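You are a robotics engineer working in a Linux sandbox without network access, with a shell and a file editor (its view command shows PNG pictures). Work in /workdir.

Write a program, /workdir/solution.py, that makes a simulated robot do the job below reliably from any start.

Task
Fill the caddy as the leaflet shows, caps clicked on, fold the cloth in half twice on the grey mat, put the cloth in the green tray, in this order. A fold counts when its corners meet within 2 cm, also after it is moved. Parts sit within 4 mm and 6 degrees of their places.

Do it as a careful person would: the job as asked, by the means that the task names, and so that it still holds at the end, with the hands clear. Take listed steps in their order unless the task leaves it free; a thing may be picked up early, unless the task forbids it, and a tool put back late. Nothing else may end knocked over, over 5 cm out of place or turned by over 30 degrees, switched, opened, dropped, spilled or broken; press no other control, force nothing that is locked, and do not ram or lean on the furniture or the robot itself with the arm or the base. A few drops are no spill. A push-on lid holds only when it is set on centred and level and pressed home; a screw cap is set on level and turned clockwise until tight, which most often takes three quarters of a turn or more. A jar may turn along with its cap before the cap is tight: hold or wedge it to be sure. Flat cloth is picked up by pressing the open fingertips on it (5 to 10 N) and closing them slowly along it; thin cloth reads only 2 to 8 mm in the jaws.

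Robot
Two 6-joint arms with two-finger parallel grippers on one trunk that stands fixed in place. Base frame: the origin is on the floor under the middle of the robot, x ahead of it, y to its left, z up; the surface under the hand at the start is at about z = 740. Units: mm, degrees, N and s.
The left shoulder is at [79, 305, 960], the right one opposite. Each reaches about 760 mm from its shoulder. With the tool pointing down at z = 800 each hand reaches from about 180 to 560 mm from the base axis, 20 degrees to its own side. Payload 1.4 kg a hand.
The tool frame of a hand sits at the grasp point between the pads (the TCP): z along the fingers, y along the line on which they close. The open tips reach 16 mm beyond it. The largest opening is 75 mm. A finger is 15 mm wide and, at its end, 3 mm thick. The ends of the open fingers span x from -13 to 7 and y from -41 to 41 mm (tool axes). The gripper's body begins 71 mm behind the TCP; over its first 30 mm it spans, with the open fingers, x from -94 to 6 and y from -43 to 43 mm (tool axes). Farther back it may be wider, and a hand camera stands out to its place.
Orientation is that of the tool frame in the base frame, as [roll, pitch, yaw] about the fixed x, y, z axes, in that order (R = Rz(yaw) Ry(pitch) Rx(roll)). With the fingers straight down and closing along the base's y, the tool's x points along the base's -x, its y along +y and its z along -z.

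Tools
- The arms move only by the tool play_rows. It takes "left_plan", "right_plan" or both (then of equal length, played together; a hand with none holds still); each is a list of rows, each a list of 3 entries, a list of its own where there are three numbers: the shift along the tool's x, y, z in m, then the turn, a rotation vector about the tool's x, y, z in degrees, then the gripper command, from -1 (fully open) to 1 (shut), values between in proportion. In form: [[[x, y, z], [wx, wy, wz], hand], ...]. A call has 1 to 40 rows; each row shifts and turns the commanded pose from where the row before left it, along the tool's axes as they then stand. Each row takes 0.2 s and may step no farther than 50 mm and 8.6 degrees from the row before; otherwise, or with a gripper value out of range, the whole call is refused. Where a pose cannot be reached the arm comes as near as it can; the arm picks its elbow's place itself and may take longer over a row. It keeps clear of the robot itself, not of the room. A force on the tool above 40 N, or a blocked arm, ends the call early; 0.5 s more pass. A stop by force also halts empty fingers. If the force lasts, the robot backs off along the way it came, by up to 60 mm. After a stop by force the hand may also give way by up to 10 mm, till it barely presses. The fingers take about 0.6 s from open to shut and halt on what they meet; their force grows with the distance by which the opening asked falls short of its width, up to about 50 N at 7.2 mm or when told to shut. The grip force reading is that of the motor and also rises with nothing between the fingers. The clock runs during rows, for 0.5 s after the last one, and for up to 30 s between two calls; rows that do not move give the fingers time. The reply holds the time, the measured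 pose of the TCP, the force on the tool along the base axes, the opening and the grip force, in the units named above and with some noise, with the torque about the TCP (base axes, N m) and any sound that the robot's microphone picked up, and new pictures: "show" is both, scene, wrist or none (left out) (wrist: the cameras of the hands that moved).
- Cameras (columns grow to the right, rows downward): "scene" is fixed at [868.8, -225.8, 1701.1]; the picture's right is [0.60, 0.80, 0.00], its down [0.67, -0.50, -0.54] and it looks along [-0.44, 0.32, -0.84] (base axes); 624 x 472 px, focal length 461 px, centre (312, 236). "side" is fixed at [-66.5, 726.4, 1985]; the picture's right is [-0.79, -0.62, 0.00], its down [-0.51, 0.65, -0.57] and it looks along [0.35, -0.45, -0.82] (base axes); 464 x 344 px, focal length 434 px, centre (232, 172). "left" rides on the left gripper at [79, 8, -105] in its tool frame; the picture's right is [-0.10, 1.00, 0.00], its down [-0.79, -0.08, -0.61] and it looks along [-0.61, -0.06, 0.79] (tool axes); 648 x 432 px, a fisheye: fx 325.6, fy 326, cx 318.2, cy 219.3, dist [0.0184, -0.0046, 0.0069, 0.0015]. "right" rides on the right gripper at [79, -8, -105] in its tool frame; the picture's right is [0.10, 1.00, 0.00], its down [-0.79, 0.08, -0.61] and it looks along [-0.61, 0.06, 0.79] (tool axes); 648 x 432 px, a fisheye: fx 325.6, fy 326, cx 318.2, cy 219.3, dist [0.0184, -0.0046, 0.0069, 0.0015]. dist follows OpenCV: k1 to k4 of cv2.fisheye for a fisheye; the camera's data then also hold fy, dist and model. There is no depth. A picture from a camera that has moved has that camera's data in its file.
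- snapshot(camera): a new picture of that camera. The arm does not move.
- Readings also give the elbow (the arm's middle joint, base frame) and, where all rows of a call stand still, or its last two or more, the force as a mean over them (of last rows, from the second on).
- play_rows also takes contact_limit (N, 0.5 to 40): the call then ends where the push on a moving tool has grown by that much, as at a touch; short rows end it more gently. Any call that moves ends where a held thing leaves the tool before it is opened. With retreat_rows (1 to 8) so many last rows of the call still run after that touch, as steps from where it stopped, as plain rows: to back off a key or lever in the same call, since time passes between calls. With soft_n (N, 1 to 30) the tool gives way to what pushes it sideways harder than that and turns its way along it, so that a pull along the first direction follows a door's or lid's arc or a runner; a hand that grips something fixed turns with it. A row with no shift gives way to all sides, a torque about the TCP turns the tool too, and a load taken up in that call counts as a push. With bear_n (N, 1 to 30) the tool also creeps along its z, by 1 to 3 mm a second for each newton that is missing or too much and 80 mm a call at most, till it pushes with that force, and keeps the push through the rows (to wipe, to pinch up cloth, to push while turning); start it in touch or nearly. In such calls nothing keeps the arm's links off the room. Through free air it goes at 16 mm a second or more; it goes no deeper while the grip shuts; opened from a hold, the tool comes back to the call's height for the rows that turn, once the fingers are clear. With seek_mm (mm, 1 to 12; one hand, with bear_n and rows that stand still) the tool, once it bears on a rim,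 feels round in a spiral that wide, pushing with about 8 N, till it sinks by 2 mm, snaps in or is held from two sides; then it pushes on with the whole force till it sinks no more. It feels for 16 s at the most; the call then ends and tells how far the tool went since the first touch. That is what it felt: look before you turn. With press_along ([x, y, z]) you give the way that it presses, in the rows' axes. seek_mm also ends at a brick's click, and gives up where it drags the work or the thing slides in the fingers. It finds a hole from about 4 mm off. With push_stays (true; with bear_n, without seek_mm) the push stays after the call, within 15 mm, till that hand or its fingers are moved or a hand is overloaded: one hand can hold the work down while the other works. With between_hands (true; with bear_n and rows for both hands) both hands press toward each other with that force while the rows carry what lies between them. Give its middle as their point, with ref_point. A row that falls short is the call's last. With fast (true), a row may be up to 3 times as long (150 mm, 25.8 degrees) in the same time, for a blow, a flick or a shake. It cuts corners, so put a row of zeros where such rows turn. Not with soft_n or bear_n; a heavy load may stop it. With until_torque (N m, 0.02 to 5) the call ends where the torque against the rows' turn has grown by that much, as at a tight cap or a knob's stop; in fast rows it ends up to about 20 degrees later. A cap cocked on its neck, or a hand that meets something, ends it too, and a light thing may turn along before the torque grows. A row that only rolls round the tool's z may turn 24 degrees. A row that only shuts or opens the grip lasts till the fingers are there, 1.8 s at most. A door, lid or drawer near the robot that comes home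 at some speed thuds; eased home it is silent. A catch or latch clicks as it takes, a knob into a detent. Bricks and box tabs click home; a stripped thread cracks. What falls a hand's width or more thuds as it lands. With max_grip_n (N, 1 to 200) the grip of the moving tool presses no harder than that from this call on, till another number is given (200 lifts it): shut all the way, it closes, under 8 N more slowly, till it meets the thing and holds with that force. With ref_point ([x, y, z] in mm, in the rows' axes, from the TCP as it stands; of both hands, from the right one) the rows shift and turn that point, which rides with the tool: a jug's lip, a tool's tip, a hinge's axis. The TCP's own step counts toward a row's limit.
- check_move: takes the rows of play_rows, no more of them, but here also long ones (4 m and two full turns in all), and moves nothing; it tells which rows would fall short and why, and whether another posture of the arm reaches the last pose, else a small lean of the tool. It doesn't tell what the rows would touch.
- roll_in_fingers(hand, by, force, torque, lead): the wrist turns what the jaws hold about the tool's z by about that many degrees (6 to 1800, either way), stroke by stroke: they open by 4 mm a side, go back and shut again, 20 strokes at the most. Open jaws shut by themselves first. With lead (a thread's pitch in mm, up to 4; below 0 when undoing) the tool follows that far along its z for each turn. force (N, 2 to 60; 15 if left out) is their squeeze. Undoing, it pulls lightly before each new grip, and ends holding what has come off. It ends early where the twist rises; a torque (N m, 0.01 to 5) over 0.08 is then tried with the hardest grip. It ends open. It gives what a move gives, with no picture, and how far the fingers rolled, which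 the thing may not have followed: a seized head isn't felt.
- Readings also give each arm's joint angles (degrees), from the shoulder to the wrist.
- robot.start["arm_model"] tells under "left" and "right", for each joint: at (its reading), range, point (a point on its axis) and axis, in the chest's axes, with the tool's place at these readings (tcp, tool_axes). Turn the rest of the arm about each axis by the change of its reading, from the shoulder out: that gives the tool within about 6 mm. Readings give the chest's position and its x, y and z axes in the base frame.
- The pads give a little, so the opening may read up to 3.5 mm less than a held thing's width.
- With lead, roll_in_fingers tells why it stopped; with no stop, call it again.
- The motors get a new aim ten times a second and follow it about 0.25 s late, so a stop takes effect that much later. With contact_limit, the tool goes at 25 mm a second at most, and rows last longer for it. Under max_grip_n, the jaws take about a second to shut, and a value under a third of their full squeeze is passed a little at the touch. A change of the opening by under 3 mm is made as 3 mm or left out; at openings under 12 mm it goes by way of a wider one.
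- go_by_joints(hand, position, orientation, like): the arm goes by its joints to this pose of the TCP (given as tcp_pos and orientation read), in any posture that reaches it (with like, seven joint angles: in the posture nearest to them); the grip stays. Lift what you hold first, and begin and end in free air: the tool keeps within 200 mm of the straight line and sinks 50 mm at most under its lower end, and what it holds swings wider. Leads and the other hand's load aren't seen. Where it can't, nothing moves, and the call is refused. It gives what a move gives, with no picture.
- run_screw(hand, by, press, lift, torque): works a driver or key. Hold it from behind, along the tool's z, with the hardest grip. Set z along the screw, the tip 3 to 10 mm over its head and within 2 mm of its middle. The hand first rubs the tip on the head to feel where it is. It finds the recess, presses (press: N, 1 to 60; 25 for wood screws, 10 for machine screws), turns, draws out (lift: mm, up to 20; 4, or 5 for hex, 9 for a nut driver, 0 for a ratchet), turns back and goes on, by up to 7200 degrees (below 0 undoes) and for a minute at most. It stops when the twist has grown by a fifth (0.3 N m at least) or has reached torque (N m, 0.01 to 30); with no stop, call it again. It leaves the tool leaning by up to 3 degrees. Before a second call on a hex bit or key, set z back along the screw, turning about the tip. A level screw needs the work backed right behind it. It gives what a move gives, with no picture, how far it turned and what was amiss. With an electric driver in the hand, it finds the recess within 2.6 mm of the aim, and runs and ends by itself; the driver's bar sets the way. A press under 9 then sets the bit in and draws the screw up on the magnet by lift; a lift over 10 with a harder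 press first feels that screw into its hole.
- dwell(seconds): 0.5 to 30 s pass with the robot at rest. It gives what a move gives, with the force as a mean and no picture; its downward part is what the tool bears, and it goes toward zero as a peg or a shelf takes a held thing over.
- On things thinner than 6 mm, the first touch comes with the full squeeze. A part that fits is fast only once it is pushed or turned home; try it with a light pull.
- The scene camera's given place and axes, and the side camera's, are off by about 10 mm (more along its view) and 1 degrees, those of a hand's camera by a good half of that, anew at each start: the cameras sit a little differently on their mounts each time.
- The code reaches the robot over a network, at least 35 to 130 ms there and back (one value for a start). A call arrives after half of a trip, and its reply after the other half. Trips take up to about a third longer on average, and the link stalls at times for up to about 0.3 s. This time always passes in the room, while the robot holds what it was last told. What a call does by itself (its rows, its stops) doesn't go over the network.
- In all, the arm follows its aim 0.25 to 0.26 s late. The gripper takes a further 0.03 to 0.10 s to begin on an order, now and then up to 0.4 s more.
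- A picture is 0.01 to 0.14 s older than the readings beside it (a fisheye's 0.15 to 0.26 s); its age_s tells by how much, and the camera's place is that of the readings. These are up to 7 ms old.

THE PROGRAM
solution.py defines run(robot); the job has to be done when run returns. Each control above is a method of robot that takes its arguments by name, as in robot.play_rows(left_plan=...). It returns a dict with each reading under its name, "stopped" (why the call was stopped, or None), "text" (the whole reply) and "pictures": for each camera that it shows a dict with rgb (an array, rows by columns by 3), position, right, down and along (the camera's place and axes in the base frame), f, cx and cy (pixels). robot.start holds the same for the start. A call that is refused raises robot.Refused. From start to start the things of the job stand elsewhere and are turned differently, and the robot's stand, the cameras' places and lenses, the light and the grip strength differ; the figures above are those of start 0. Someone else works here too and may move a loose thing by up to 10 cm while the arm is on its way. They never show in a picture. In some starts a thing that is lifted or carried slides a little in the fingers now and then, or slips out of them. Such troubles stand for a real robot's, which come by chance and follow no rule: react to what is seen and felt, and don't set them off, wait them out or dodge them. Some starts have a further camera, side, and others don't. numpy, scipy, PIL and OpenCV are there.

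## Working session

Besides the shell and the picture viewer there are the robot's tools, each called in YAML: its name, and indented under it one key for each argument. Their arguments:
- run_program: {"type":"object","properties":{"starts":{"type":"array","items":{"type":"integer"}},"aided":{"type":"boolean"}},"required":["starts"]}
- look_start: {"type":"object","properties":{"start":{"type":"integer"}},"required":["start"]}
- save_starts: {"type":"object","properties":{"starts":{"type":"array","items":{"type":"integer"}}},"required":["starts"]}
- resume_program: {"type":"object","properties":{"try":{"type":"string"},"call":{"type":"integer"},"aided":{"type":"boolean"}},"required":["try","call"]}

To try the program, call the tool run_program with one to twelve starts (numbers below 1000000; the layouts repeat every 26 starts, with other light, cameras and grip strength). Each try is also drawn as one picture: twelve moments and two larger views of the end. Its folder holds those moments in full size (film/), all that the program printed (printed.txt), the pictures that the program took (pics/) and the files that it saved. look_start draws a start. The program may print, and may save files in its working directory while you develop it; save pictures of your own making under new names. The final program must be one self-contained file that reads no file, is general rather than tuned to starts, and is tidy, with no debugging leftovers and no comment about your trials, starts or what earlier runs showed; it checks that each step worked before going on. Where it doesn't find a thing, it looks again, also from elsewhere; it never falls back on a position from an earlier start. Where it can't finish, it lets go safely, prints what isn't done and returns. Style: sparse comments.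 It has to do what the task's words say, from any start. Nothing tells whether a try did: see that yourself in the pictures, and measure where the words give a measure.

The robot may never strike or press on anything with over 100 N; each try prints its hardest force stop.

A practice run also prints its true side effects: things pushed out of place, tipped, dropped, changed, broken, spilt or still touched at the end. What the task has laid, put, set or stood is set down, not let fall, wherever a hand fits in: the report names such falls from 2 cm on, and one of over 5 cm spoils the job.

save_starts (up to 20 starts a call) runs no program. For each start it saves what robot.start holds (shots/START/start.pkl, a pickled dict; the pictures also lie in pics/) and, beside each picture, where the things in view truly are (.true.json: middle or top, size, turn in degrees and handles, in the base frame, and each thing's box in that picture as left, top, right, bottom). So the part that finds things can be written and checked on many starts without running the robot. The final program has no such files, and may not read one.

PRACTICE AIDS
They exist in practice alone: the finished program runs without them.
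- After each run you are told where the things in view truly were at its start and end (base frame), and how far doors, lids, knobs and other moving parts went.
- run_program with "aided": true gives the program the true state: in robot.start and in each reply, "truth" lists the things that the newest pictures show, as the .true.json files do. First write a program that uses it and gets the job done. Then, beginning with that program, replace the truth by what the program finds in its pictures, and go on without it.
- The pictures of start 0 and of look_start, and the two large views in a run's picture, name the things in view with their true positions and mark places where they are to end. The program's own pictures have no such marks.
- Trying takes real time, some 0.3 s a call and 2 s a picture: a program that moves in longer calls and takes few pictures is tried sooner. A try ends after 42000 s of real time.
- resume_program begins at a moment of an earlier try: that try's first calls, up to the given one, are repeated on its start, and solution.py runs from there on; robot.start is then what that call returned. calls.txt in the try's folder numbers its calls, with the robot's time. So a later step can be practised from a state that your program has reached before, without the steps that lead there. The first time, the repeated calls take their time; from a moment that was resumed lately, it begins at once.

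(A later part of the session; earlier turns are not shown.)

View /workdir/tmp/a.png

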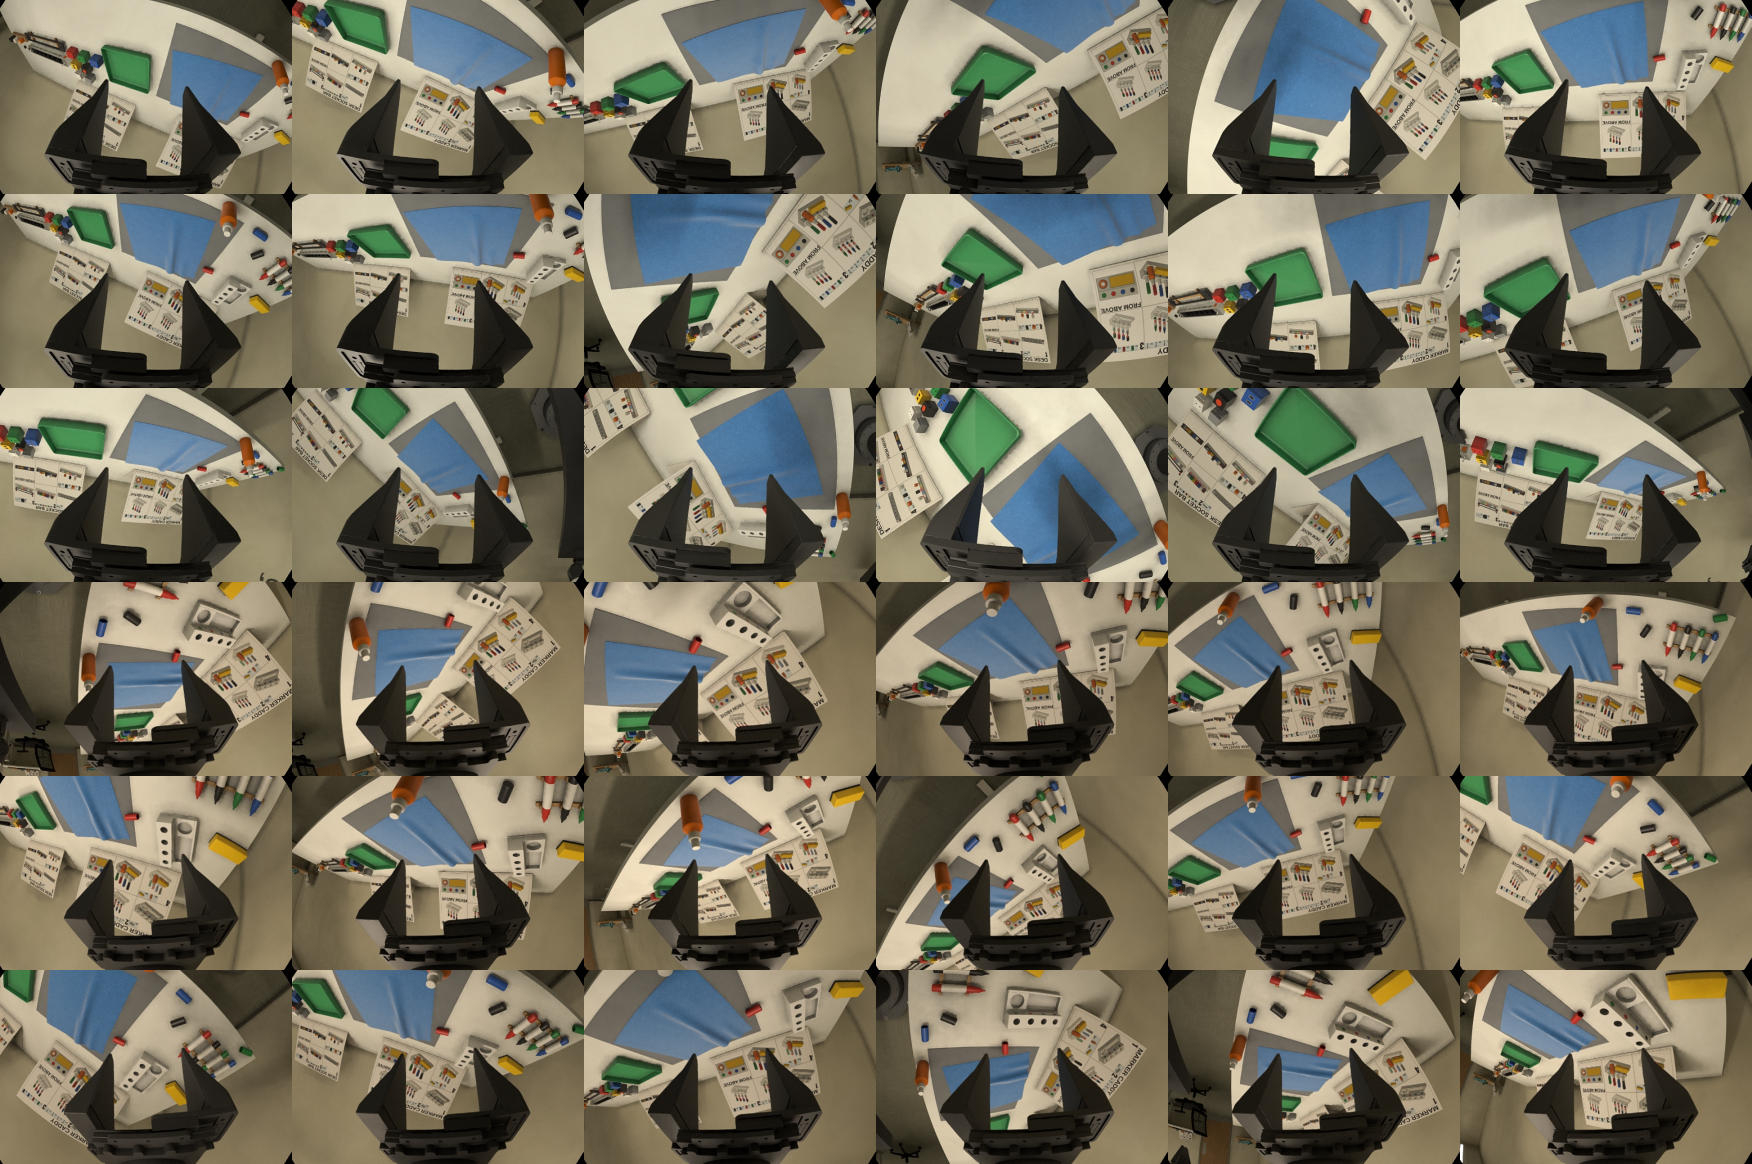

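```bash
cd /workdir; cat > ctl.py <<'E'
from lib import *
import pickle,glob,sys
from scipy.optimize import least_squares
np.set_printoptions(precision=2,suppress=True,linewidth=170)
def jac(side,q):
    O,F,p,R=chain(side,q);ax=joint_axes(F)
    return np.array([np.r_[np.cross(a,p-o)/1000,a] for a,o in zip(ax,O)]).T
def load(f):
    f=open(f,'rb');L=[]
    while True:
        try:L.append(pickle.load(f))
        except EOFError:return L
if __name__=='__main__':
 for d in sorted(glob.glob('runs/007_*')):
    V,C=pickle.load(open(d+'/survey.pkl','rb'));st=load(d+'/log.pkl')[0][3]
    for side in('left','right'):
        c=[x for x in C if x[0]==side];O=np.array([x[2] for x in c]);Q=np.array([x[3] for x in c]);L=np.array([x[4] for x in c]);N=np.array([x[7] for x in c])
        Qr=Q.copy();Qr[:,0]+=.11*L[:,0]
        p0=pose_of(st,side)[0]
        def cmd(x):
            R=turn(x[3:6]);T=Pose(p0+x[:3]-R@p0,R)*Pose(*forward(side,O));return inverse(side,T.p,T.R)
        def res(x): return cmd(x)-Qr-L*x[6:12]
        r=least_squares(lambda x:res(x).ravel(),np.zeros(12),loss='soft_l1',f_scale=.05)
        e=res(r.x);D=cmd(r.x)-Qr
        T=np.array([jac(side,q).T@np.r_[x[5],x[6]] for q,x in zip(Qr,c)])
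        k=(T*D).sum(0)/(D*D).sum(0)
        print(d[-7:],side,'T0',r.x[:6],'band',r.x[6:],'\n     res long',e[N>3].std(0),'short',e[N<3].std(0),'K',k,(T-k*D).std(0))
    if d.endswith('t0'):
        for i in range(0,16): print(N[i],L[i].astype(int),D[i],T[i])
E
python3 ctl.py
```

```text
_start0 left T0 [0.42 0.19 0.   0.05 0.09 0.01] band [0.13 0.21 0.22 0.22 0.21 0.22] 
     res long [0.19 0.26 0.42 0.26 0.16 0.2 ] short [0.09 0.21 0.26 0.19 0.12 0.13] K [-0.52  0.03 -0.08 -0.34  0.03 -0.1 ] [0.3  0.33 0.75 0.54 0.11 0.08]
_start0 right T0 [-1.11 -0.52 -0.83 -0.09  0.1   0.1 ] band [0.09 0.29 0.31 0.21 0.14 0.19] 
     res long [0.15 0.29 0.53 0.36 0.14 0.26] short [0.11 0.19 0.23 0.21 0.18 0.17] K [-0.64  0.33 -0.33 -0.02  0.02 -0.11] [0.32 0.59 1.19 0.95 0.12 0.12]
19 [-1 -1  1  1  1 -1] [-0.19  0.24 -0.01  0.34  0.22 -0.69] [ 0.24 -0.34 -0.92 -0.44  0.24  0.13]
15 [ 1  1  1 -1 -1 -1] [ 0.03  0.3   0.36 -0.44 -0.15 -0.27] [-0.11 -0.1   0.02  0.15 -0.08 -0.01]
5 [-1  1 -1  1  1 -1] [ 0.06  0.43 -0.54  0.29  0.05 -0.31] [0.24 0.32 0.66 0.39 0.05 0.07]
6 [-1 -1  1 -1  1  1] [-0.21 -0.29  0.55 -0.29  0.21  0.03] [-0.05 -0.06 -0.24 -0.16 -0.05 -0.02]
1 [-1 -1  1 -1  1  1] [-0.23 -0.3   0.55 -0.29  0.2   0.03] [-0.23  0.01 -0.44 -0.4  -0.15 -0.07]
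1 [-1 -1  1 -1  1  1] [-0.23 -0.3   0.55 -0.29  0.2   0.03] [-0.07 -0.18 -0.36 -0.16 -0.02 -0.02]
1 [-1 -1 -1  1  1 -1] [-0.21 -0.04 -0.32  0.54  0.15 -0.61] [-0.19 -0.31 -1.11 -0.63 -0.04 -0.02]
1 [-1  1 -1  1 -1 -1] [-0.3   0.42 -0.27  0.39 -0.04 -0.5 ] [0.06 0.2  0.37 0.2  0.05 0.06]
5 [ 1 -1  1 -1 -1  1] [-0.17 -0.16  0.31  0.01 -0.29 -0.03] [-0.09 -0.35 -0.68 -0.32 -0.05 -0.07]
5 [ 1  1 -1  1  1  1] [ 0.13  0.47 -0.43  0.18  0.12  0.26] [-0.07 -0.22  0.1   0.25  0.01  0.02]
9 [ 1  1 -1  1 -1 -1] [ 0.09  0.39 -0.47  0.55 -0.15 -0.42] [0.12 0.21 0.54 0.44 0.08 0.06]
1 [-1  1 -1  1  1 -1] [-0.08  0.26 -0.29  0.36 -0.05 -0.21] [ 0.11  1.65  3.08  2.17 -0.01  0.2 ]
1 [ 1  1 -1  1 -1  1] [0.04 0.34 0.06 0.11 0.18 0.17] [-0.21 -0.19 -0.75 -0.67 -0.08 -0.2 ]
1 [-1  1  1 -1  1 -1] [-0.07  0.03  0.83 -0.5   0.1  -0.21] [-0.35 -0.29 -0.06  0.11 -0.13  0.04]
1 [ 1 -1  1 -1 -1  1] [ 0.05 -0.37  0.22  0.12 -0.05  0.18] [ 0.22 -1.42 -2.75 -1.96  0.08 -0.25]
6 [-1  1 -1  1  1 -1] [-0.09  0.2  -0.01  0.19  0.21 -0.47] [ 0.19  0.24  0.47  0.37 -0.07  0.07]
_start1 left T0 [-0.19  0.1   0.24  0.05  0.05 -0.01] band [0.15 0.35 0.25 0.23 0.2  0.12] 
     res long [0.15 0.27 0.53 0.27 0.15 0.17] short [0.12 0.37 0.79 0.49 0.14 0.14] K [-0.28 -0.03 -0.03  0.22 -0.08 -0.11] [0.43 0.74 1.24 1.07 0.13 0.12]
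_start1 right T0 [-0.59  0.67 -0.92  0.01  0.03  0.04] band [0.14 0.25 0.1  0.14 0.18 0.14] 
     res long [0.14 0.19 0.31 0.24 0.14 0.22] short [0.12 0.16 0.21 0.17 0.12 0.16] K [-0.39  0.21 -1.18  0.24  0.06 -0.07] [0.35 0.41 0.85 0.64 0.11 0.11]
start12 left T0 [ 0.1   0.1   0.68 -0.02  0.06 -0.01] band [0.11 0.22 0.15 0.13 0.19 0.13] 
     res long [0.13 0.26 0.37 0.32 0.16 0.15] short [0.08 0.19 0.29 0.31 0.16 0.15] K [-0.94  0.05  0.37 -0.74  0.04 -0.05] [0.29 0.46 0.97 0.75 0.13 0.1 ]
start12 right T0 [-0.25  0.22  0.55  0.08 -0.06 -0.04] band [0.12 0.26 0.11 0.24 0.17 0.14] 
     res long [0.1  0.26 0.49 0.33 0.1  0.17] short [0.1  0.15 0.37 0.22 0.14 0.17] K [-0.25  0.1  -0.44  0.36  0.06 -0.05] [0.35 0.49 1.15 0.86 0.11 0.12]
start16 left T0 [-0.17  0.15 -0.29  0.18  0.08 -0.02] band [0.09 0.23 0.19 0.05 0.18 0.12] 
     res long [0.17 0.37 0.65 0.35 0.15 0.21] short [0.11 0.43 0.74 0.42 0.13 0.15] K [-0.16  0.02 -0.25  0.37 -0.2  -0.07] [0.34 0.42 0.85 0.66 0.09 0.11]
start16 right T0 [ 0.2   0.22 -0.27 -0.01 -0.09  0.05] band [0.11 0.23 0.23 0.14 0.13 0.15] 
     res long [0.16 0.28 0.31 0.24 0.13 0.19] short [0.13 0.18 0.3  0.23 0.18 0.18] K [-0.13  0.4  -1.01  0.97 -0.04 -0.07] [0.3  0.39 0.81 0.65 0.13 0.12]
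```

```bash
cd /workdir; cut -c1-135 runs/006_start25/out.txt | head -40; cat > ctl2.py <<'E'
from ctl import *
d='runs/007_start12'
V,C=pickle.load(open(d+'/survey.pkl','rb'))
last=None
for s,goal,order,q,lead,f,t,n in C:
    if s!='left':continue
    a,b=Pose(*forward(s,q)),Pose(*forward(s,goal))
    print(n,(a.p-b.p).round(1),turn_of(a.R@b.R.T),'dq',(goal-last).round(1) if last is not None else '','e',((q-goal)*lead))
    last=q
E
python3 ctl2.py | head -30
```

```text
 [400. 300. 950.] e [-1.1 -1.5 -0.7] [-0.31 -0.05  0.14  0.11  0.2  -0.35] [0.9, 0.1, 0.8] None None 2.2 []
 [560. 300. 900.] e [-2.7 -0.1 -1.2] [-0.03 -0.32  0.62 -0.1   0.09 -0.13] [-1.4, 0.6, -0.8] None None 4.3 []
x [561. 300. 900.] e [-1.  -0.1  0.7] [-0.03 -0.29  0.31 -0.12  0.09 -0.13] [-1.8, -0.6, -0.2] None None 5.1 []
x [562. 300. 900.] e [-1.3 -0.4  1.9] [-0.07 -0.51  0.39 -0.08  0.12 -0.16] [-3.0, 0.4, -1.0] None None 5.9 []
x [563. 300. 900.] e [0.  0.3 2.1] [ 0.03 -0.31  0.13 -0.12  0.04 -0.1 ] [-1.2, 0.2, 0.0] None None 6.7 []
x [564. 300. 900.] e [0.1 0.3 1.5] [ 0.   -0.22  0.16 -0.24  0.15 -0.17] [-2.9, 0.4, -2.5] None None 7.4 []
x [566. 300. 900.] e [-0.6 -0.3  1.2] [-0.06 -0.32  0.38 -0.37  0.11 -0.15] [-1.6, 0.4, -0.1] None None 8.2 []
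x [565. 300. 900.] e [ 0.4 -0.2  1.2] [-0.04 -0.13  0.11 -0.28  0.1  -0.14] [-1.6, -0.3, -0.3] None None 9.0 []
x [564. 300. 900.] e [1.2 0.2 1. ] [-0.01  0.07 -0.2  -0.06  0.16 -0.18] [1.7, -0.2, 0.6] None None 9.7 []
x [563. 300. 900.] e [ 0.4  0.1 -0.9] [ 0.    0.2  -0.13  0.03  0.06 -0.11] [2.6, -1.1, -0.3] None None 10.5 []
x [562. 300. 900.] e [ 1.4  0.1 -1. ] [ 0.    0.4  -0.39  0.09  0.06 -0.11] [0.7, 0.0, -0.5] None None 11.3 []
x [560. 300. 900.] e [ 1.7  0.3 -0.6] [ 0.03  0.41 -0.51  0.2   0.04 -0.1 ] [2.0, -0.2, 0.3] None None 12.1 []
y [560. 301. 900.] e [ 0.5 -0.5 -0.9] [-0.12  0.24 -0.27  0.23  0.24 -0.24] [2.0, -0.2, -0.4] None None 12.8 []
y [560. 302. 900.] e [-0.2 -0.9 -1.6] [-0.18  0.19 -0.01  0.02  0.29 -0.27] [1.1, 0.0, -0.6] None None 13.6 []
y [560. 303. 900.] e [ 0.1 -1.2 -1.7] [-0.21  0.26 -0.08  0.02  0.3  -0.35] [1.1, -0.1, -0.2] None None 14.4 []
y [560. 304. 900.] e [-0.1 -1.3 -1.7] [-0.25  0.22 -0.02  0.    0.41 -0.43] [0.0, -0.3, -0.4] None None 15.1 []
y [560. 306. 900.] e [-0.1 -0.4 -1.8] [-0.12  0.26 -0.13  0.17  0.31 -0.35] [-2.2, -0.4, -0.3] None None 15.9 []
y [560. 305. 900.] e [ 0.  -0.4 -1.8] [-0.13  0.27 -0.15  0.18  0.34 -0.3 ] [0.9, -0.7, 0.8] None None 16.7 []
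y [560. 304. 900.] e [ 0.   0.6 -1.8] [ 0.02  0.28 -0.16  0.18  0.21 -0.22] [0.5, 0.2, -0.9] None None 17.5 []
y [560. 303. 900.] e [-0.2  0.2 -1.8] [-0.01  0.24 -0.1   0.16  0.16 -0.18] [0.9, -0.9, 0.3] None None 18.2 []
y [560. 302. 900.] e [-0.2  1.2 -1.8] [ 0.13  0.24 -0.1   0.16  0.04 -0.09] [1.4, 0.4, -1.0] None None 19.0 []
y [560. 300. 900.] e [-0.6  0.3 -2.2] [ 0.06  0.21  0.04  0.04 -0.07 -0.02] [1.1, -0.1, -0.4] None None 19.8 []
z [560. 300. 901.] e [-0.6  0.1 -3. ] [ 0.03  0.3   0.13 -0.13 -0.04 -0.04] [0.7, 1.1, -1.5] None None 20.6 []
z [560. 300. 902.] e [-0.5  0.5 -2.3] [ 0.09  0.22  0.14 -0.16 -0.09 -0.01] [0.8, 0.6, -0.5] None None 21.3 []
z [560. 300. 903.] e [-0.6  0.2 -3.4] [ 0.04  0.35  0.17 -0.22 -0.05 -0.03] [-1.3, -0.3, -1.9] None None 22.1 []
z [560. 300. 904.] e [-0.6  0.7 -4.3] [ 0.09  0.45  0.26 -0.41 -0.01 -0.06] [-0.4, -1.0, -1.6] None None 22.9 []
z [560. 300. 906.] e [-0.5  0.7 -3.2] [ 0.09  0.34  0.13 -0.17 -0.01 -0.06] [0.0, 0.4, -0.7] None None 23.6 []
z [560. 300. 905.] e [-0.4  0.6 -2.3] [ 0.1   0.26  0.01  0.04 -0.1   0.  ] [-0.8, 0.7, -0.9] None None 24.4 []
z [560. 300. 904.] e [-0.4  0.5 -1.3] [ 0.09  0.14 -0.1   0.25 -0.09 -0.01] [-0.5, 0.2, -1.1] None None 25.2 []
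z [560. 300. 903.] e [ 0.   0.6 -0.2] [ 0.1   0.02  0.02 -0.04 -0.1   0.  ] [0.2, 0.3, 2.2] None None 25.9 []
z [560. 300. 902.] e [0.  0.6 0.9] [ 0.07 -0.1  -0.09  0.19  0.   -0.07] [1.4, 0.6, 1.4] None None 26.7 []
z [560. 300. 900.] e [0.7 1.3 2.5] [ 0.18 -0.2  -0.22  0.22 -0.08 -0.01] [-3.7, 0.3, 2.0] None None 27.5 []
up [560. 300. 920.] e [-0.6  0.3 -3.6] [ 0.06  0.31  0.34 -0.45 -0.07 -0.02] [0.5, 0.1, -1.8] None None 29.1 []
down [560. 300. 900.] e [ 0.3 -0.4  3.1] [-0.04 -0.35 -0.17  0.32  0.02 -0.08] [1.3, 0.3, 0.5] None None 30.6 []
up [560. 300. 920.] e [-1.1 -0.3 -4. ] [-0.03  0.28  0.41 -0.39  0.01 -0.08] [0.6, 0.5, -0.8] None None 32.2 []
down [560. 300. 900.] e [0.2 0.1 3.4] [ 0.   -0.4  -0.17  0.37  0.06 -0.11] [-0.3, 1.4, 0.8] None None 33.8 []
up [560. 300. 920.] e [ 0.1  0.5 -2.6] [ 0.06  0.34  0.04 -0.18  0.01 -0.08] [-0.8, -0.5, -0.6] None None 35.4 []
down [560. 300. 900.] e [0.9 0.2 3.9] [ 0.01 -0.35 -0.3   0.35  0.05 -0.11] [0.0, -0.3, 0.3] None None 36.9 []
 [400. 300. 950.] e [ 0.7 -1.  -2.8] [-0.19  0.35  0.28 -0.53  0.1  -0.17] [0.7, 1.0, -0.8] None None 39.1 []
 [300. 330. 900.] e [ 1.7 -2.3  0.9] [-0.43 -0.22 -0.06 -0.22 -0.05 -0.63] [-0.7, 0.0, 0.7] None None 41.1 []
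11 [ 0.4 -1.5  1. ] [-0.54 -0.5   0.15] dq  e [-0.01  0.25 -0.02  0.23  0.43  0.36]
11 [ 0.7  1.2 -0.5] [ 0.03 -0.01  0.18] dq [ 30.   16.   11.  -16.  -14.9 -31.3] e [ 0.15  0.18 -0.03  0.17 -0.03  0.03]
7 [0.8 0.  1.4] [ 0.26 -0.15 -0.16] dq [-23.2  -9.3  24.1 -34.    3.8  11.5] e [ 0.16 -0.02 -0.32 -0.15  0.2   0.14]
5 [-1.2 -0.4 -2.2] [0.2  0.53 0.04] dq [-41.7   4.9   1.3  -6.9  31.2 -31.1] e [ 0.19  0.4  -0.06 -0.3   0.01  0.28]
1 [0.9 0.3 1.4] [-0.04 -0.4  -0.04] dq [ 0.2 -0.4  0.1 -0.3 -0.   0.3] e [0.07 0.25 0.04 0.21 0.09 0.22]
1 [-0.8 -0.7 -0.6] [-0.04  0.63  0.02] dq [-0.1  0.3 -0.   0.2 -0.1 -0.2] e [0.02 0.37 0.41 0.62 0.3  0.27]
1 [-0.4 -0.7  0.8] [-0.15  0.13 -0.33] dq [ 0.8 -0.4  0.2 -0.6 -0.1  1. ] e [ 0.02  0.07 -0.16 -0.19  0.36  0.19]
1 [-0.1 -0.2 -0.2] [ 0.07 -0.1  -0.05] dq [-0.   0.1  0.2 -0.2  0.4 -0.2] e [ 0.11 -0.01  0.08  0.12  0.13 -0.02]
8 [-1.6  0.4 -1.7] [-0.08  0.38  0.27] dq [ 30.5  27.9 -30.1  13.8  -8.  -14.7] e [ 0.06  0.04 -0.22  0.17  0.01  0.24]
17 [-0.3 -0.2  1.3] [ 0.    0.12 -0.25] dq [-33.4  -5.1 -10.6  35.7  11.   60.2] e [ 0.05  0.    0.3   0.32 -0.08  0.21]
7 [2.  0.8 0.4] [-0.14 -0.24 -0.05] dq [ 35.6  15.9 -17.4  -4.4 -30.9  12.7] e [0.19 0.26 0.44 0.03 0.17 0.21]
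1 [-0.8  0.2  1. ] [0.25 0.3  0.12] dq [-0.2 -0.3  0.4  0.   0.2 -0.2] e [ 0.07 -0.14 -0.42  0.57  0.27  0.16]
1 [0.2 0.  0.8] [-0.09  0.05 -0.05] dq [ 0.1 -0.1  0.4 -0.6 -0.3  0.2] e [ 0.04 -0.13 -0.36 -0.28  0.1   0.08]
1 [ 0.4 -0.4  2.2] [-0.13 -0.25  0.07] dq [-0.4  0.  -0.4  0.3  0.2 -0.5] e [-0.    0.11  0.34  0.19 -0.11  0.09]
1 [ 0.8 -0.5  0.2] [ 0.21  0.   -0.28] dq [-0.   0.1  0.3 -0.2  0.1  0.1] e [ 0.18  0.24 -0.4  -0.19  0.19  0.13]
14 [1.8 1.  1.9] [ 0.35 -0.52  0.08] dq [ 31.3  16.6  -7.1  -3.7 -20.2 -44.7] e [-0.01 -0.14  0.28  0.25 -0.05  0.1 ]
7 [-1.  -0.3 -1. ] [-0.06  0.39 -0.16] dq [-23.   17.8 -35.9   8.5  10.9  14.7] e [ 0.02  0.41  0.56  0.59 -0.04  0.14]
7 [ 0.3 -1.9 -1.8] [-0.18 -0.37 -0.2 ] dq [-28.9 -12.6  17.   -3.2  36.   -9.8] e [ 0.19  0.45  1.24  1.2  -0.03 -0.01]
1 [ 0.   0.5 -1.3] [ 0.15 -0.11  0.21] dq [ 0.2  0.5 -1.2  1.2  0.  -0. ] e [-0.   -0.16 -0.62 -0.44  0.22  0.18]
1 [ 0.4  0.2 -0.7] [-0.03  0.37 -0.32] dq [ 0.   0.2 -0.6  0.4 -0.2  0.2] e [0.11 0.49 0.71 0.42 0.25 0.41]
1 [-0.2  0.1 -0.8] [-0.01  0.27 -0.1 ] dq [-0.1  0.3 -0.9  0.4  0.2 -0.4] e [-0.04  0.23  0.25  0.22 -0.14 -0.13]
1 [1.6 0.1 0.2] [-0.07 -0.45 -0.07] dq [-0.  -0.2  0.2 -0.2  0.1 -0.1] e [-0.05  0.2   0.35  0.64  0.08 -0.15]
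14 [-1.2 -0.8 -0.8] [-0.31  0.45  0.04] dq [ 28.1   4.    1.6   5.1  -1.2 102.3] e [-0.    0.23 -0.3   0.57  0.26 -0.05]
8 [ 1.   1.8 -1.6] [0.1  0.12 0.16] dq [ 22.4 -17.7   9.9  -4.  -32.9  -5.4] e [ 0.09 -0.46 -0.35  0.06 -0.16  0.04]
7 [ 1.1  0.1 -0.7] [-0.3   0.07 -0.04] dq [ -8.1 -17.1  33.1 -25.1  24.4  19.9] e [-0.07 -0.38 -0.46 -0.24 -0.28  0.01]
1 [ 1.1  0.1 -0.7] [-0.3   0.07 -0.04] dq [-0.1 -0.4  0.5 -0.2  0.3 -0. ] e [-0.07 -0.38 -0.46 -0.24 -0.28  0.01]
1 [ 1.1  0.1 -0.7] [-0.3   0.07 -0.04] dq [-0.1 -0.4  0.5 -0.2  0.3 -0. ] e [-0.07 -0.38 -0.46 -0.24 -0.28  0.01]
1 [0.5 0.9 0.4] [ 0.07 -0.19 -0.31] dq [ 0.1 -0.8  1.4 -0.8  0.2  0.1] e [ 0.15  0.09  0.1   0.28 -0.17  0.43]
1 [-0.4  0.3 -0.1] [-0.12  0.16  0.26] dq [-0.2  0.1 -0.1  0.3  0.2 -0.4] e [-0.06  0.18  0.28  0.33  0.02  0.21]
5 [-1.2 -1.6  0. ] [ 0.16 -0.07 -0.05] dq [ 13.7 -29.5  23.3   6.8 -18.2  17.6] e [-0.2   0.56  0.48 -0.08 -0.15 -0.11]
```

```bash
cd /workdir; cat > dev/ctl1.py <<'E'
def run(robot):
    robot = Rec(robot); st = robot.start
    np.set_printoptions(precision=2)
    arm = Arm('left', st); D = []
    def raw(orders, tag='', still=0, **kw):
        orders = list(orders) + [orders[-1]] * still
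        r = robot.play_rows(left_plan=arm.rows(orders), **kw); arm.order = orders[-1]; arm.lead[:] = 0; arm.read(r)
        D.append((tag, arm.order.copy(), arm.q.copy(), r['left_ft_force'], r['left_wrist_torque'], r.get('left_mean force'), r['clock'], r['stopped']))
        return r
    q0 = arm.joints(Pose([500, 300, 930], aim(0, 50)))
    raw(arm.sweep([q0]), 'go', 2)
    for j in range(6):
        for d in list(np.arange(1, 9) * .15) + list(1.2 - np.arange(1, 9) * .15):
            raw([q0 + d * np.eye(6)[j]], 'j%d' % j)
    R = aim(0, 20); p = np.array([300., 60, 900])
    arm.grip = 1.
    raw(arm.sweep([arm.joints(Pose([330, 150, 950], R))]), 'go')
    for pitch, x in ((10, 420), (55, 520)):
        R = aim(-20, pitch); p = np.array([x, 60., 900])
        raw(arm.sweep([arm.joints(Pose(p, R))]), 'go')
        raw(arm.line(Pose([x, 60, 800], R)), 'go')
        for z in range(795, 725, -5):
            r = raw([arm.joints(Pose([x, 60, z], R))], 'press', 2)
            if r['stopped'] or r['left_ft_force'][2] > 25: break
        raw(arm.line(Pose([x, 60, 800], R), start=arm.tool(arm.order)), 'go')
        r = raw(arm.line(Pose([x, 60, 730], R), start=arm.tool(arm.order)), 'touch', contact_limit=5)
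        arm.order = arm.q.copy()
        raw([arm.order], 'hold', 2)
        raw(arm.line(arm.tool().shifted(20 * UP)), 'lift')
        down = (R.T @ -UP).tolist()
        raw([arm.order], 'bear', 9, bear_n=8, press_along=down)
        arm.order = arm.q.copy()
        raw([arm.order], 'hold', 2)
        raw([arm.order], 'bear', 14, bear_n=25, press_along=down)
        arm.order = arm.q.copy()
        raw([arm.order], 'hold', 2)
        raw(arm.line(arm.tool().shifted(40 * UP)), 'lift')
    pickle.dump(D, open('D.pkl', 'wb'))
E
python3 build.py ctl1
```

```text
(no output)
```

run_program:
  starts: [8]

```text
start 8: the program crashed; ended at 82 s after 100 calls; force stops 0; side effects: none; picture: runs/008_start8/film.png
truly, at the start (base frame, mm): marker caddy middle [509.0, 365.0, 763.0], turned -87.0 degrees; black marker middle [373.0, 447.0, 755.0], turned -90.0 degrees; blue marker middle [373.0, 535.0, 755.0], turned -90.0 degrees; red marker middle [373.0, 405.0, 755.0], turned -90.0 degrees; green marker middle [373.0, 491.0, 755.0], turned -90.0 degrees; board eraser middle [637.0, 502.0, 755.0], turned -116.0 degrees; board spray bottle middle [415.0, 343.0, 798.0], turned -106.0 degrees; black marker cap middle [613.0, 318.0, 750.0], turned 94.0 degrees; blue marker cap middle [420.0, 271.0, 750.0], turned -88.0 degrees; red marker cap middle [431.0, 579.0, 750.0], turned -26.0 degrees; green marker cap middle [342.0, 284.0, 750.0], turned -119.0 degrees; cloth middle [509.0, 49.0, 744.0], its own corners [[362.0, 208.0, 743.0], [348.0, -97.0, 743.0], [656.0, -105.0, 743.0], [670.0, 183.0, 743.0]], 98% lying open; grey mat top [484.0, 45.0, 742.0], turned -90.0 degrees; tray top [582.0, -289.0, 744.0], turned -89.0 degrees
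truly, at the end (base frame, mm): marker caddy middle [509.0, 365.0, 763.0], turned -87.0 degrees; black marker middle [373.0, 447.0, 755.0], turned -90.0 degrees; blue marker middle [373.0, 535.0, 755.0], turned -90.0 degrees; red marker middle [373.0, 405.0, 755.0], turned -90.0 degrees; green marker middle [373.0, 491.0, 755.0], turned -90.0 degrees; board eraser middle [637.0, 502.0, 755.0], turned -116.0 degrees; board spray bottle middle [415.0, 343.0, 798.0], turned -106.0 degrees; black marker cap middle [613.0, 318.0, 750.0], turned 94.0 degrees; blue marker cap middle [420.0, 271.0, 750.0], turned -88.0 degrees; red marker cap middle [431.0, 579.0, 750.0], turned -26.0 degrees; green marker cap middle [342.0, 284.0, 750.0], turned -119.0 degrees; cloth middle [509.0, 49.0, 744.0], its own corners [[362.0, 208.0, 743.0], [348.0, -97.0, 743.0], [656.0, -105.0, 743.0], [670.0, 183.0, 743.0]], 98% lying open; grey mat top [484.0, 45.0, 742.0], turned -90.0 degrees; tray top [582.0, -289.0, 744.0], turned -89.0 degrees
Traceback (most recent call last):
  File "solution.py", line 362, in run
    raw(arm.line(Pose([x, 60, 800], R)), 'go')
    ~~~^^^^^^^^^^^^^^^^^^^^^^^^^^^^^^^^^^^^^^^
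  File "solution.py", line 348, in raw
    r = robot.play_rows(left_plan=arm.rows(orders), **kw); arm.order = orders[-1]; arm.lead[:] = 0; arm.read(r)
  File "solution.py", line 334, in g
    r = f(**kw); self._save(name, kw, r); self.last = r
Refused: row 1 steps farther than a row can; nothing moved
```

```bash
cd /workdir; cat > ctl3.py <<'E'
from ctl import *
D=pickle.load(open('runs/008_start8/D.pkl','rb'))
for j in range(6):
    X=[d for d in D if d[0]=='j%d'%j];Q=np.array([d[2] for d in X])-D[0][1]
    print(j,np.round(Q[:,j]*100).astype(int),'others sd of steps',np.diff(Q,axis=0).std(0))
for d in D:
    if d[0][0]=='j':continue
    a,b=forward('left',d[1]),forward('left',d[2])
    if d[0]=='press' and abs(d[3][2])<2.5 and a[0][2]>770: continue
    print(d[0],a[0].round(0),b[0].round(1),'dq',(d[1]-d[2]).round(1),'F',d[5] or d[3],'T',(jac('left',d[2]).T@np.r_[d[5] or d[3],d[4]]).round(1),d[7])
E
python3 ctl3.py; tail -22 runs/008_start8/text.txt | grep -v "None \[\]" | cut -c1-400
```

```text
98 play_rows {'left_plan': 9} 80.7 None ['left hand out of reach, approached as far as the arm can: row 9 (row 9: the arm would meet the other arm; short by 12.0 mm and 2.0 degrees)']
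99 play_rows {'left_plan': 5} 81.6 None ['left hand out of reach, approached as far as the arm can: row 2 (row 2: the arm would meet the other arm; short by 17.0 mm and 3.0 degrees)']Traceback (most recent call last):
  File "/workdir/ctl3.py", line 2, in <module>
    D=pickle.load(open('runs/008_start8/D.pkl','rb'))
                  ~~~~^^^^^^^^^^^^^^^^^^^^^^^^^^^^^^
FileNotFoundError: [Errno 2] No such file or directory: 'runs/008_start8/D.pkl'
```

```bash
cd /workdir; python3 - <<'E'
s=open('dev/ctl1.py').read()
s=s.replace("    q0 = arm.joints","    o = Arm('right', st); robot.play_rows(right_plan=o.rows(o.sweep([np.array([-25, -28, 98, 85, 0, 0.])])))\n    q0 = arm.joints")
s=s.replace("        return r\n","        pickle.dump(D, open('D.pkl', 'wb'))\n        return r\n")
open('dev/ctl1.py','w').write(s)
E
sed -i 's/008_start8/009_start8/' ctl3.py; python3 build.py ctl1
```

```text
(no output)
```

run_program:
  starts: [8]

```text
start 8: the program crashed; ended at 121 s after 126 calls; force stops 0; side effects: none; picture: runs/009_start8/film.png
truly, at the start (base frame, mm): marker caddy middle [509.0, 365.0, 763.0], turned -87.0 degrees; black marker middle [373.0, 447.0, 755.0], turned -90.0 degrees; blue marker middle [373.0, 535.0, 755.0], turned -90.0 degrees; red marker middle [373.0, 405.0, 755.0], turned -90.0 degrees; green marker middle [373.0, 491.0, 755.0], turned -90.0 degrees; board eraser middle [637.0, 502.0, 755.0], turned -116.0 degrees; board spray bottle middle [415.0, 343.0, 798.0], turned -106.0 degrees; black marker cap middle [613.0, 318.0, 750.0], turned 94.0 degrees; blue marker cap middle [420.0, 271.0, 750.0], turned -88.0 degrees; red marker cap middle [431.0, 579.0, 750.0], turned -26.0 degrees; green marker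 cap middle [342.0, 284.0, 750.0], turned -119.0 degrees; cloth middle [509.0, 49.0, 744.0], its own corners [[362.0, 208.0, 743.0], [348.0, -97.0, 743.0], [656.0, -105.0, 743.0], [670.0, 183.0, 743.0]], 98% lying open; grey mat top [484.0, 45.0, 742.0], turned -90.0 degrees; tray top [582.0, -289.0, 744.0], turned -89.0 degrees
truly, at the end (base frame, mm): marker caddy middle [509.0, 365.0, 763.0], turned -87.0 degrees; black marker middle [373.0, 447.0, 755.0], turned -90.0 degrees; blue marker middle [373.0, 535.0, 755.0], turned -90.0 degrees; red marker middle [373.0, 405.0, 755.0], turned -90.0 degrees; green marker middle [373.0, 491.0, 755.0], turned -90.0 degrees; board eraser middle [637.0, 502.0, 755.0], turned -116.0 degrees; board spray bottle middle [415.0, 343.0, 798.0], turned -106.0 degrees; black marker cap middle [613.0, 318.0, 750.0], turned 94.0 degrees; blue marker cap middle [420.0, 271.0, 750.0], turned -88.0 degrees; red marker cap middle [431.0, 579.0, 750.0], turned -26.0 degrees; green marker cap middle [342.0, 284.0, 750.0], turned -119.0 degrees; cloth middle [513.0, 49.0, 744.0], its own corners [[363.0, 199.0, 743.0], [353.0, -87.0, 743.0], [656.0, -105.0, 743.0], [670.0, 183.0, 743.0]], 94% lying open; grey mat top [484.0, 45.0, 742.0], turned -90.0 degrees; tray top [582.0, -289.0, 744.0], turned -89.0 degrees; green tray middle [582.0, -289.0, 755.0], turned -89.0 degrees; leaflet middle [904.0, 200.0, 873.0], turned -90.0 degrees
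Traceback (most recent call last):
  File "solution.py", line 364, in run
    raw(arm.line(Pose([x, 60, 800], R)), 'go')
    ~~~^^^^^^^^^^^^^^^^^^^^^^^^^^^^^^^^^^^^^^^
  File "solution.py", line 348, in raw
    r = robot.play_rows(left_plan=arm.rows(orders), **kw); arm.order = orders[-1]; arm.lead[:] = 0; arm.read(r)
  File "solution.py", line 334, in g
    r = f(**kw); self._save(name, kw, r); self.last = r
Refused: row 1 steps farther than a row can; nothing moved
```

```bash
cd /workdir; python3 ctl3.py; tail -52 runs/009_start8/text.txt | grep -v "None \[\]" | cut -c1-400
```

```text
0 [  8   7  45  55  65  87 103 125 109  98  91  81  67  46  23   3] others sd of steps [0.18 0.06 0.07 0.07 0.14 0.09]
1 [12  1  4  2 29 28 50 49 49 61 58 53 55 43 44 34] others sd of steps [0.06 0.11 0.14 0.22 0.06 0.03]
2 [ -5  24  46  38  79 111 120 136 132 118  74  66  79  61  22  -8] others sd of steps [0.09 0.05 0.25 0.19 0.09 0.04]
3 [ 29  26  43  38  50 116 118 118 110 110 110  73  73  73   9   9] others sd of steps [0.08 0.04 0.12 0.26 0.07 0.05]
4 [ 15  24  25  13  51  57 118 124 124 124  73  80  79  41  57   6] others sd of steps [0.09 0.03 0.09 0.23 0.29 0.14]
5 [23 23 32 24 24 79 79 74 73 73 71 71 71 24 20 20] others sd of steps [0.04 0.02 0.07 0.17 0.07 0.19]
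go [504. 300. 937.] [504.5 299.1 937.3] dq [ 0.1 -0.1  0.1  0.1 -0.1  0.1] F [-0.37, 0.01, 1.27] T [-0.  -0.5 -0.4 -0.1 -0.   0. ] None
go [333. 149. 954.] [333.7 149.3 953.6] dq [-0.2  0.1 -0.2  0.4  0.2 -0.3] F [3.7, -1.9, 1.6] T [-0.  -0.5 -1.6 -1.   0.  -0. ] None
go [423.  58. 906.] [423.1  61.3 907.7] dq [-0.3  0.5 -0.3 -0.1 -0.3  0.3] F [-6.8, 4.8, -1.1] T [0.2 0.9 2.5 2.  0.1 0.1] None
go [424.  57. 806.] [424.8  57.7 808.2] dq [-0.1  0.5 -0.3  0.2 -0.   0.1] F [4.7, -3.3, -0.2] T [-0.1 -0.7 -1.9 -1.3  0.  -0. ] None
press [424.  57. 765.] [425.3  57.7 768.7] dq [-0.1  0.5 -0.  -0.2 -0.1  0.1] F [-1.75, 1.36, 1.18] T [ 0.1 -0.1  0.6  0.5  0.   0. ] None
press [424.  57. 760.] [425.1  57.8 763.5] dq [-0.1  0.5 -0.1 -0.1 -0.1  0.1] F [-1.33, 1.19, 1.44] T [ 0.1 -0.2  0.4  0.5  0.1  0. ] None
press [424.  57. 755.] [425.9  57.5 760.5] dq [-0.1  0.7  0.1 -0.4 -0.1  0.1] F [-1.82, 1.39, 2.62] T [ 0.1 -0.6  0.3  0.6  0.   0. ] None
press [425.  57. 750.] [425.9  57.5 760.2] dq [-0.1  1.3  0.2 -1.1 -0.1  0.1] F [-1.03, 0.66, 4.16] T [ 0.  -1.4 -0.4  0.3  0.  -0. ] None
press [425.  57. 745.] [425.9  57.6 760. ] dq [-0.1  1.9  0.3 -1.8 -0.1  0.1] F [-0.78, 0.28, 5.67] T [-0.1 -2.2 -0.9  0.2 -0.   0. ] None
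press [425.  57. 740.] [425.9  57.6 759.6] dq [-0.1  2.5  0.4 -2.5 -0.1  0. ] F [-3.7, 3.01, 8.93] T [ 0.2 -2.8 -0.2  1.1  0.1  0.1] None
press [425.  57. 735.] [425.9  57.8 759.4] dq [-0.1  3.1  0.4 -3.2 -0.1  0. ] F [-3.98, 2.63, 10.91] T [ 0.  -3.6 -0.6  1.1  0.   0. ] None
go [424.  57. 806.] [425.3  58.5 803.5] dq [-0.2 -0.3  0.   0.3 -0.  -0.1] F [0.2, -0.2, -1.7] T [-0.   0.6  0.2 -0.1  0.  -0. ] None
touch [425.  57. 735.] [425.1  58.7 789.4] dq [-0.2  6.6  1.7 -8.1 -0.1 -0.1] F [0.2, -0.3, -0.8] T [-0.1  0.2  0.  -0.1 -0.  -0. ] stopped in row 2 (left hand): the force on the tool changed by as much as was asked; the commanded pose now lies on the row's line, as far along as the tool got
hold [425.  59. 789.] [424.7  59.1 789.1] dq [-0.  -0.  -0.1 -0.   0.   0.1] F [2.66, -1.83, -1.04] T [-0.  -0.1 -0.9 -0.8  0.  -0. ] None
lift [424.  59. 809.] [423.1  59.8 807.4] dq [ 0.1 -0.3  0.2 -0.4 -0.1 -0. ] F [-3.0, 1.9, -0.7] T [-0.1  0.8  1.3  0.8 -0.   0.1] None
bear [424.  59. 809.] [424.6  58.1 780. ] dq [ 0.1 -3.  -2.   5.  -0.   0. ] F [-0.85, 0.82, 2.38] T [ 0.1 -0.8 -0.1  0.3  0.1  0. ] None
hold [425.  58. 780.] [424.4  58.2 779.2] dq [-0.  -0.1  0.   0.   0.  -0. ] F [-1.46, 1.42, 0.78] T [0.2 0.1 0.6 0.5 0.1 0. ] None
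bear [425.  58. 780.] [425.6  57.3 758. ] dq [ 0.  -3.2  0.3  2.4 -0.1 -0.1] F [-4.68, 3.14, 14.01] T [ 0.1 -4.7 -0.9  1.4  0.   0. ] None
hold [426.  57. 758.] [425.6  57.3 758. ] dq [0. 0. 0. 0. 0. 0.] F [-7.39, 4.85, 23.08] T [ 0.  -7.9 -1.7  2.1 -0.   0. ] None
lift [425.  58. 798.] [426.1  57.9 760.3] dq [-0.1 -3.9 -2.5  6.7  0.  -0. ] F [4.5, -3.8, 4.1] T [-0.3 -2.8 -3.  -1.3 -0.1 -0.1] None
go [524.  58. 908.] [522.   59.7 857.6] dq [-0.2 -5.9 -4.5 10.2  0.4  0.5] F [3.6, -3.1, -1.0] T [-0.6  0.1 -1.1 -0.6 -0.3 -0.1] None
117 play_rows {'left_plan': 3, 'contact_limit': 5} 107.3 stopped in row 2 (left hand): the force on the tool changed by as much as was asked; the commanded pose now lies on the row's line, as far along as the tool got ["stopped in row 2 (left hand): the force on the tool changed by as much as was asked; the commanded pose now lies on the row's line, as far along as the tool got"]
```

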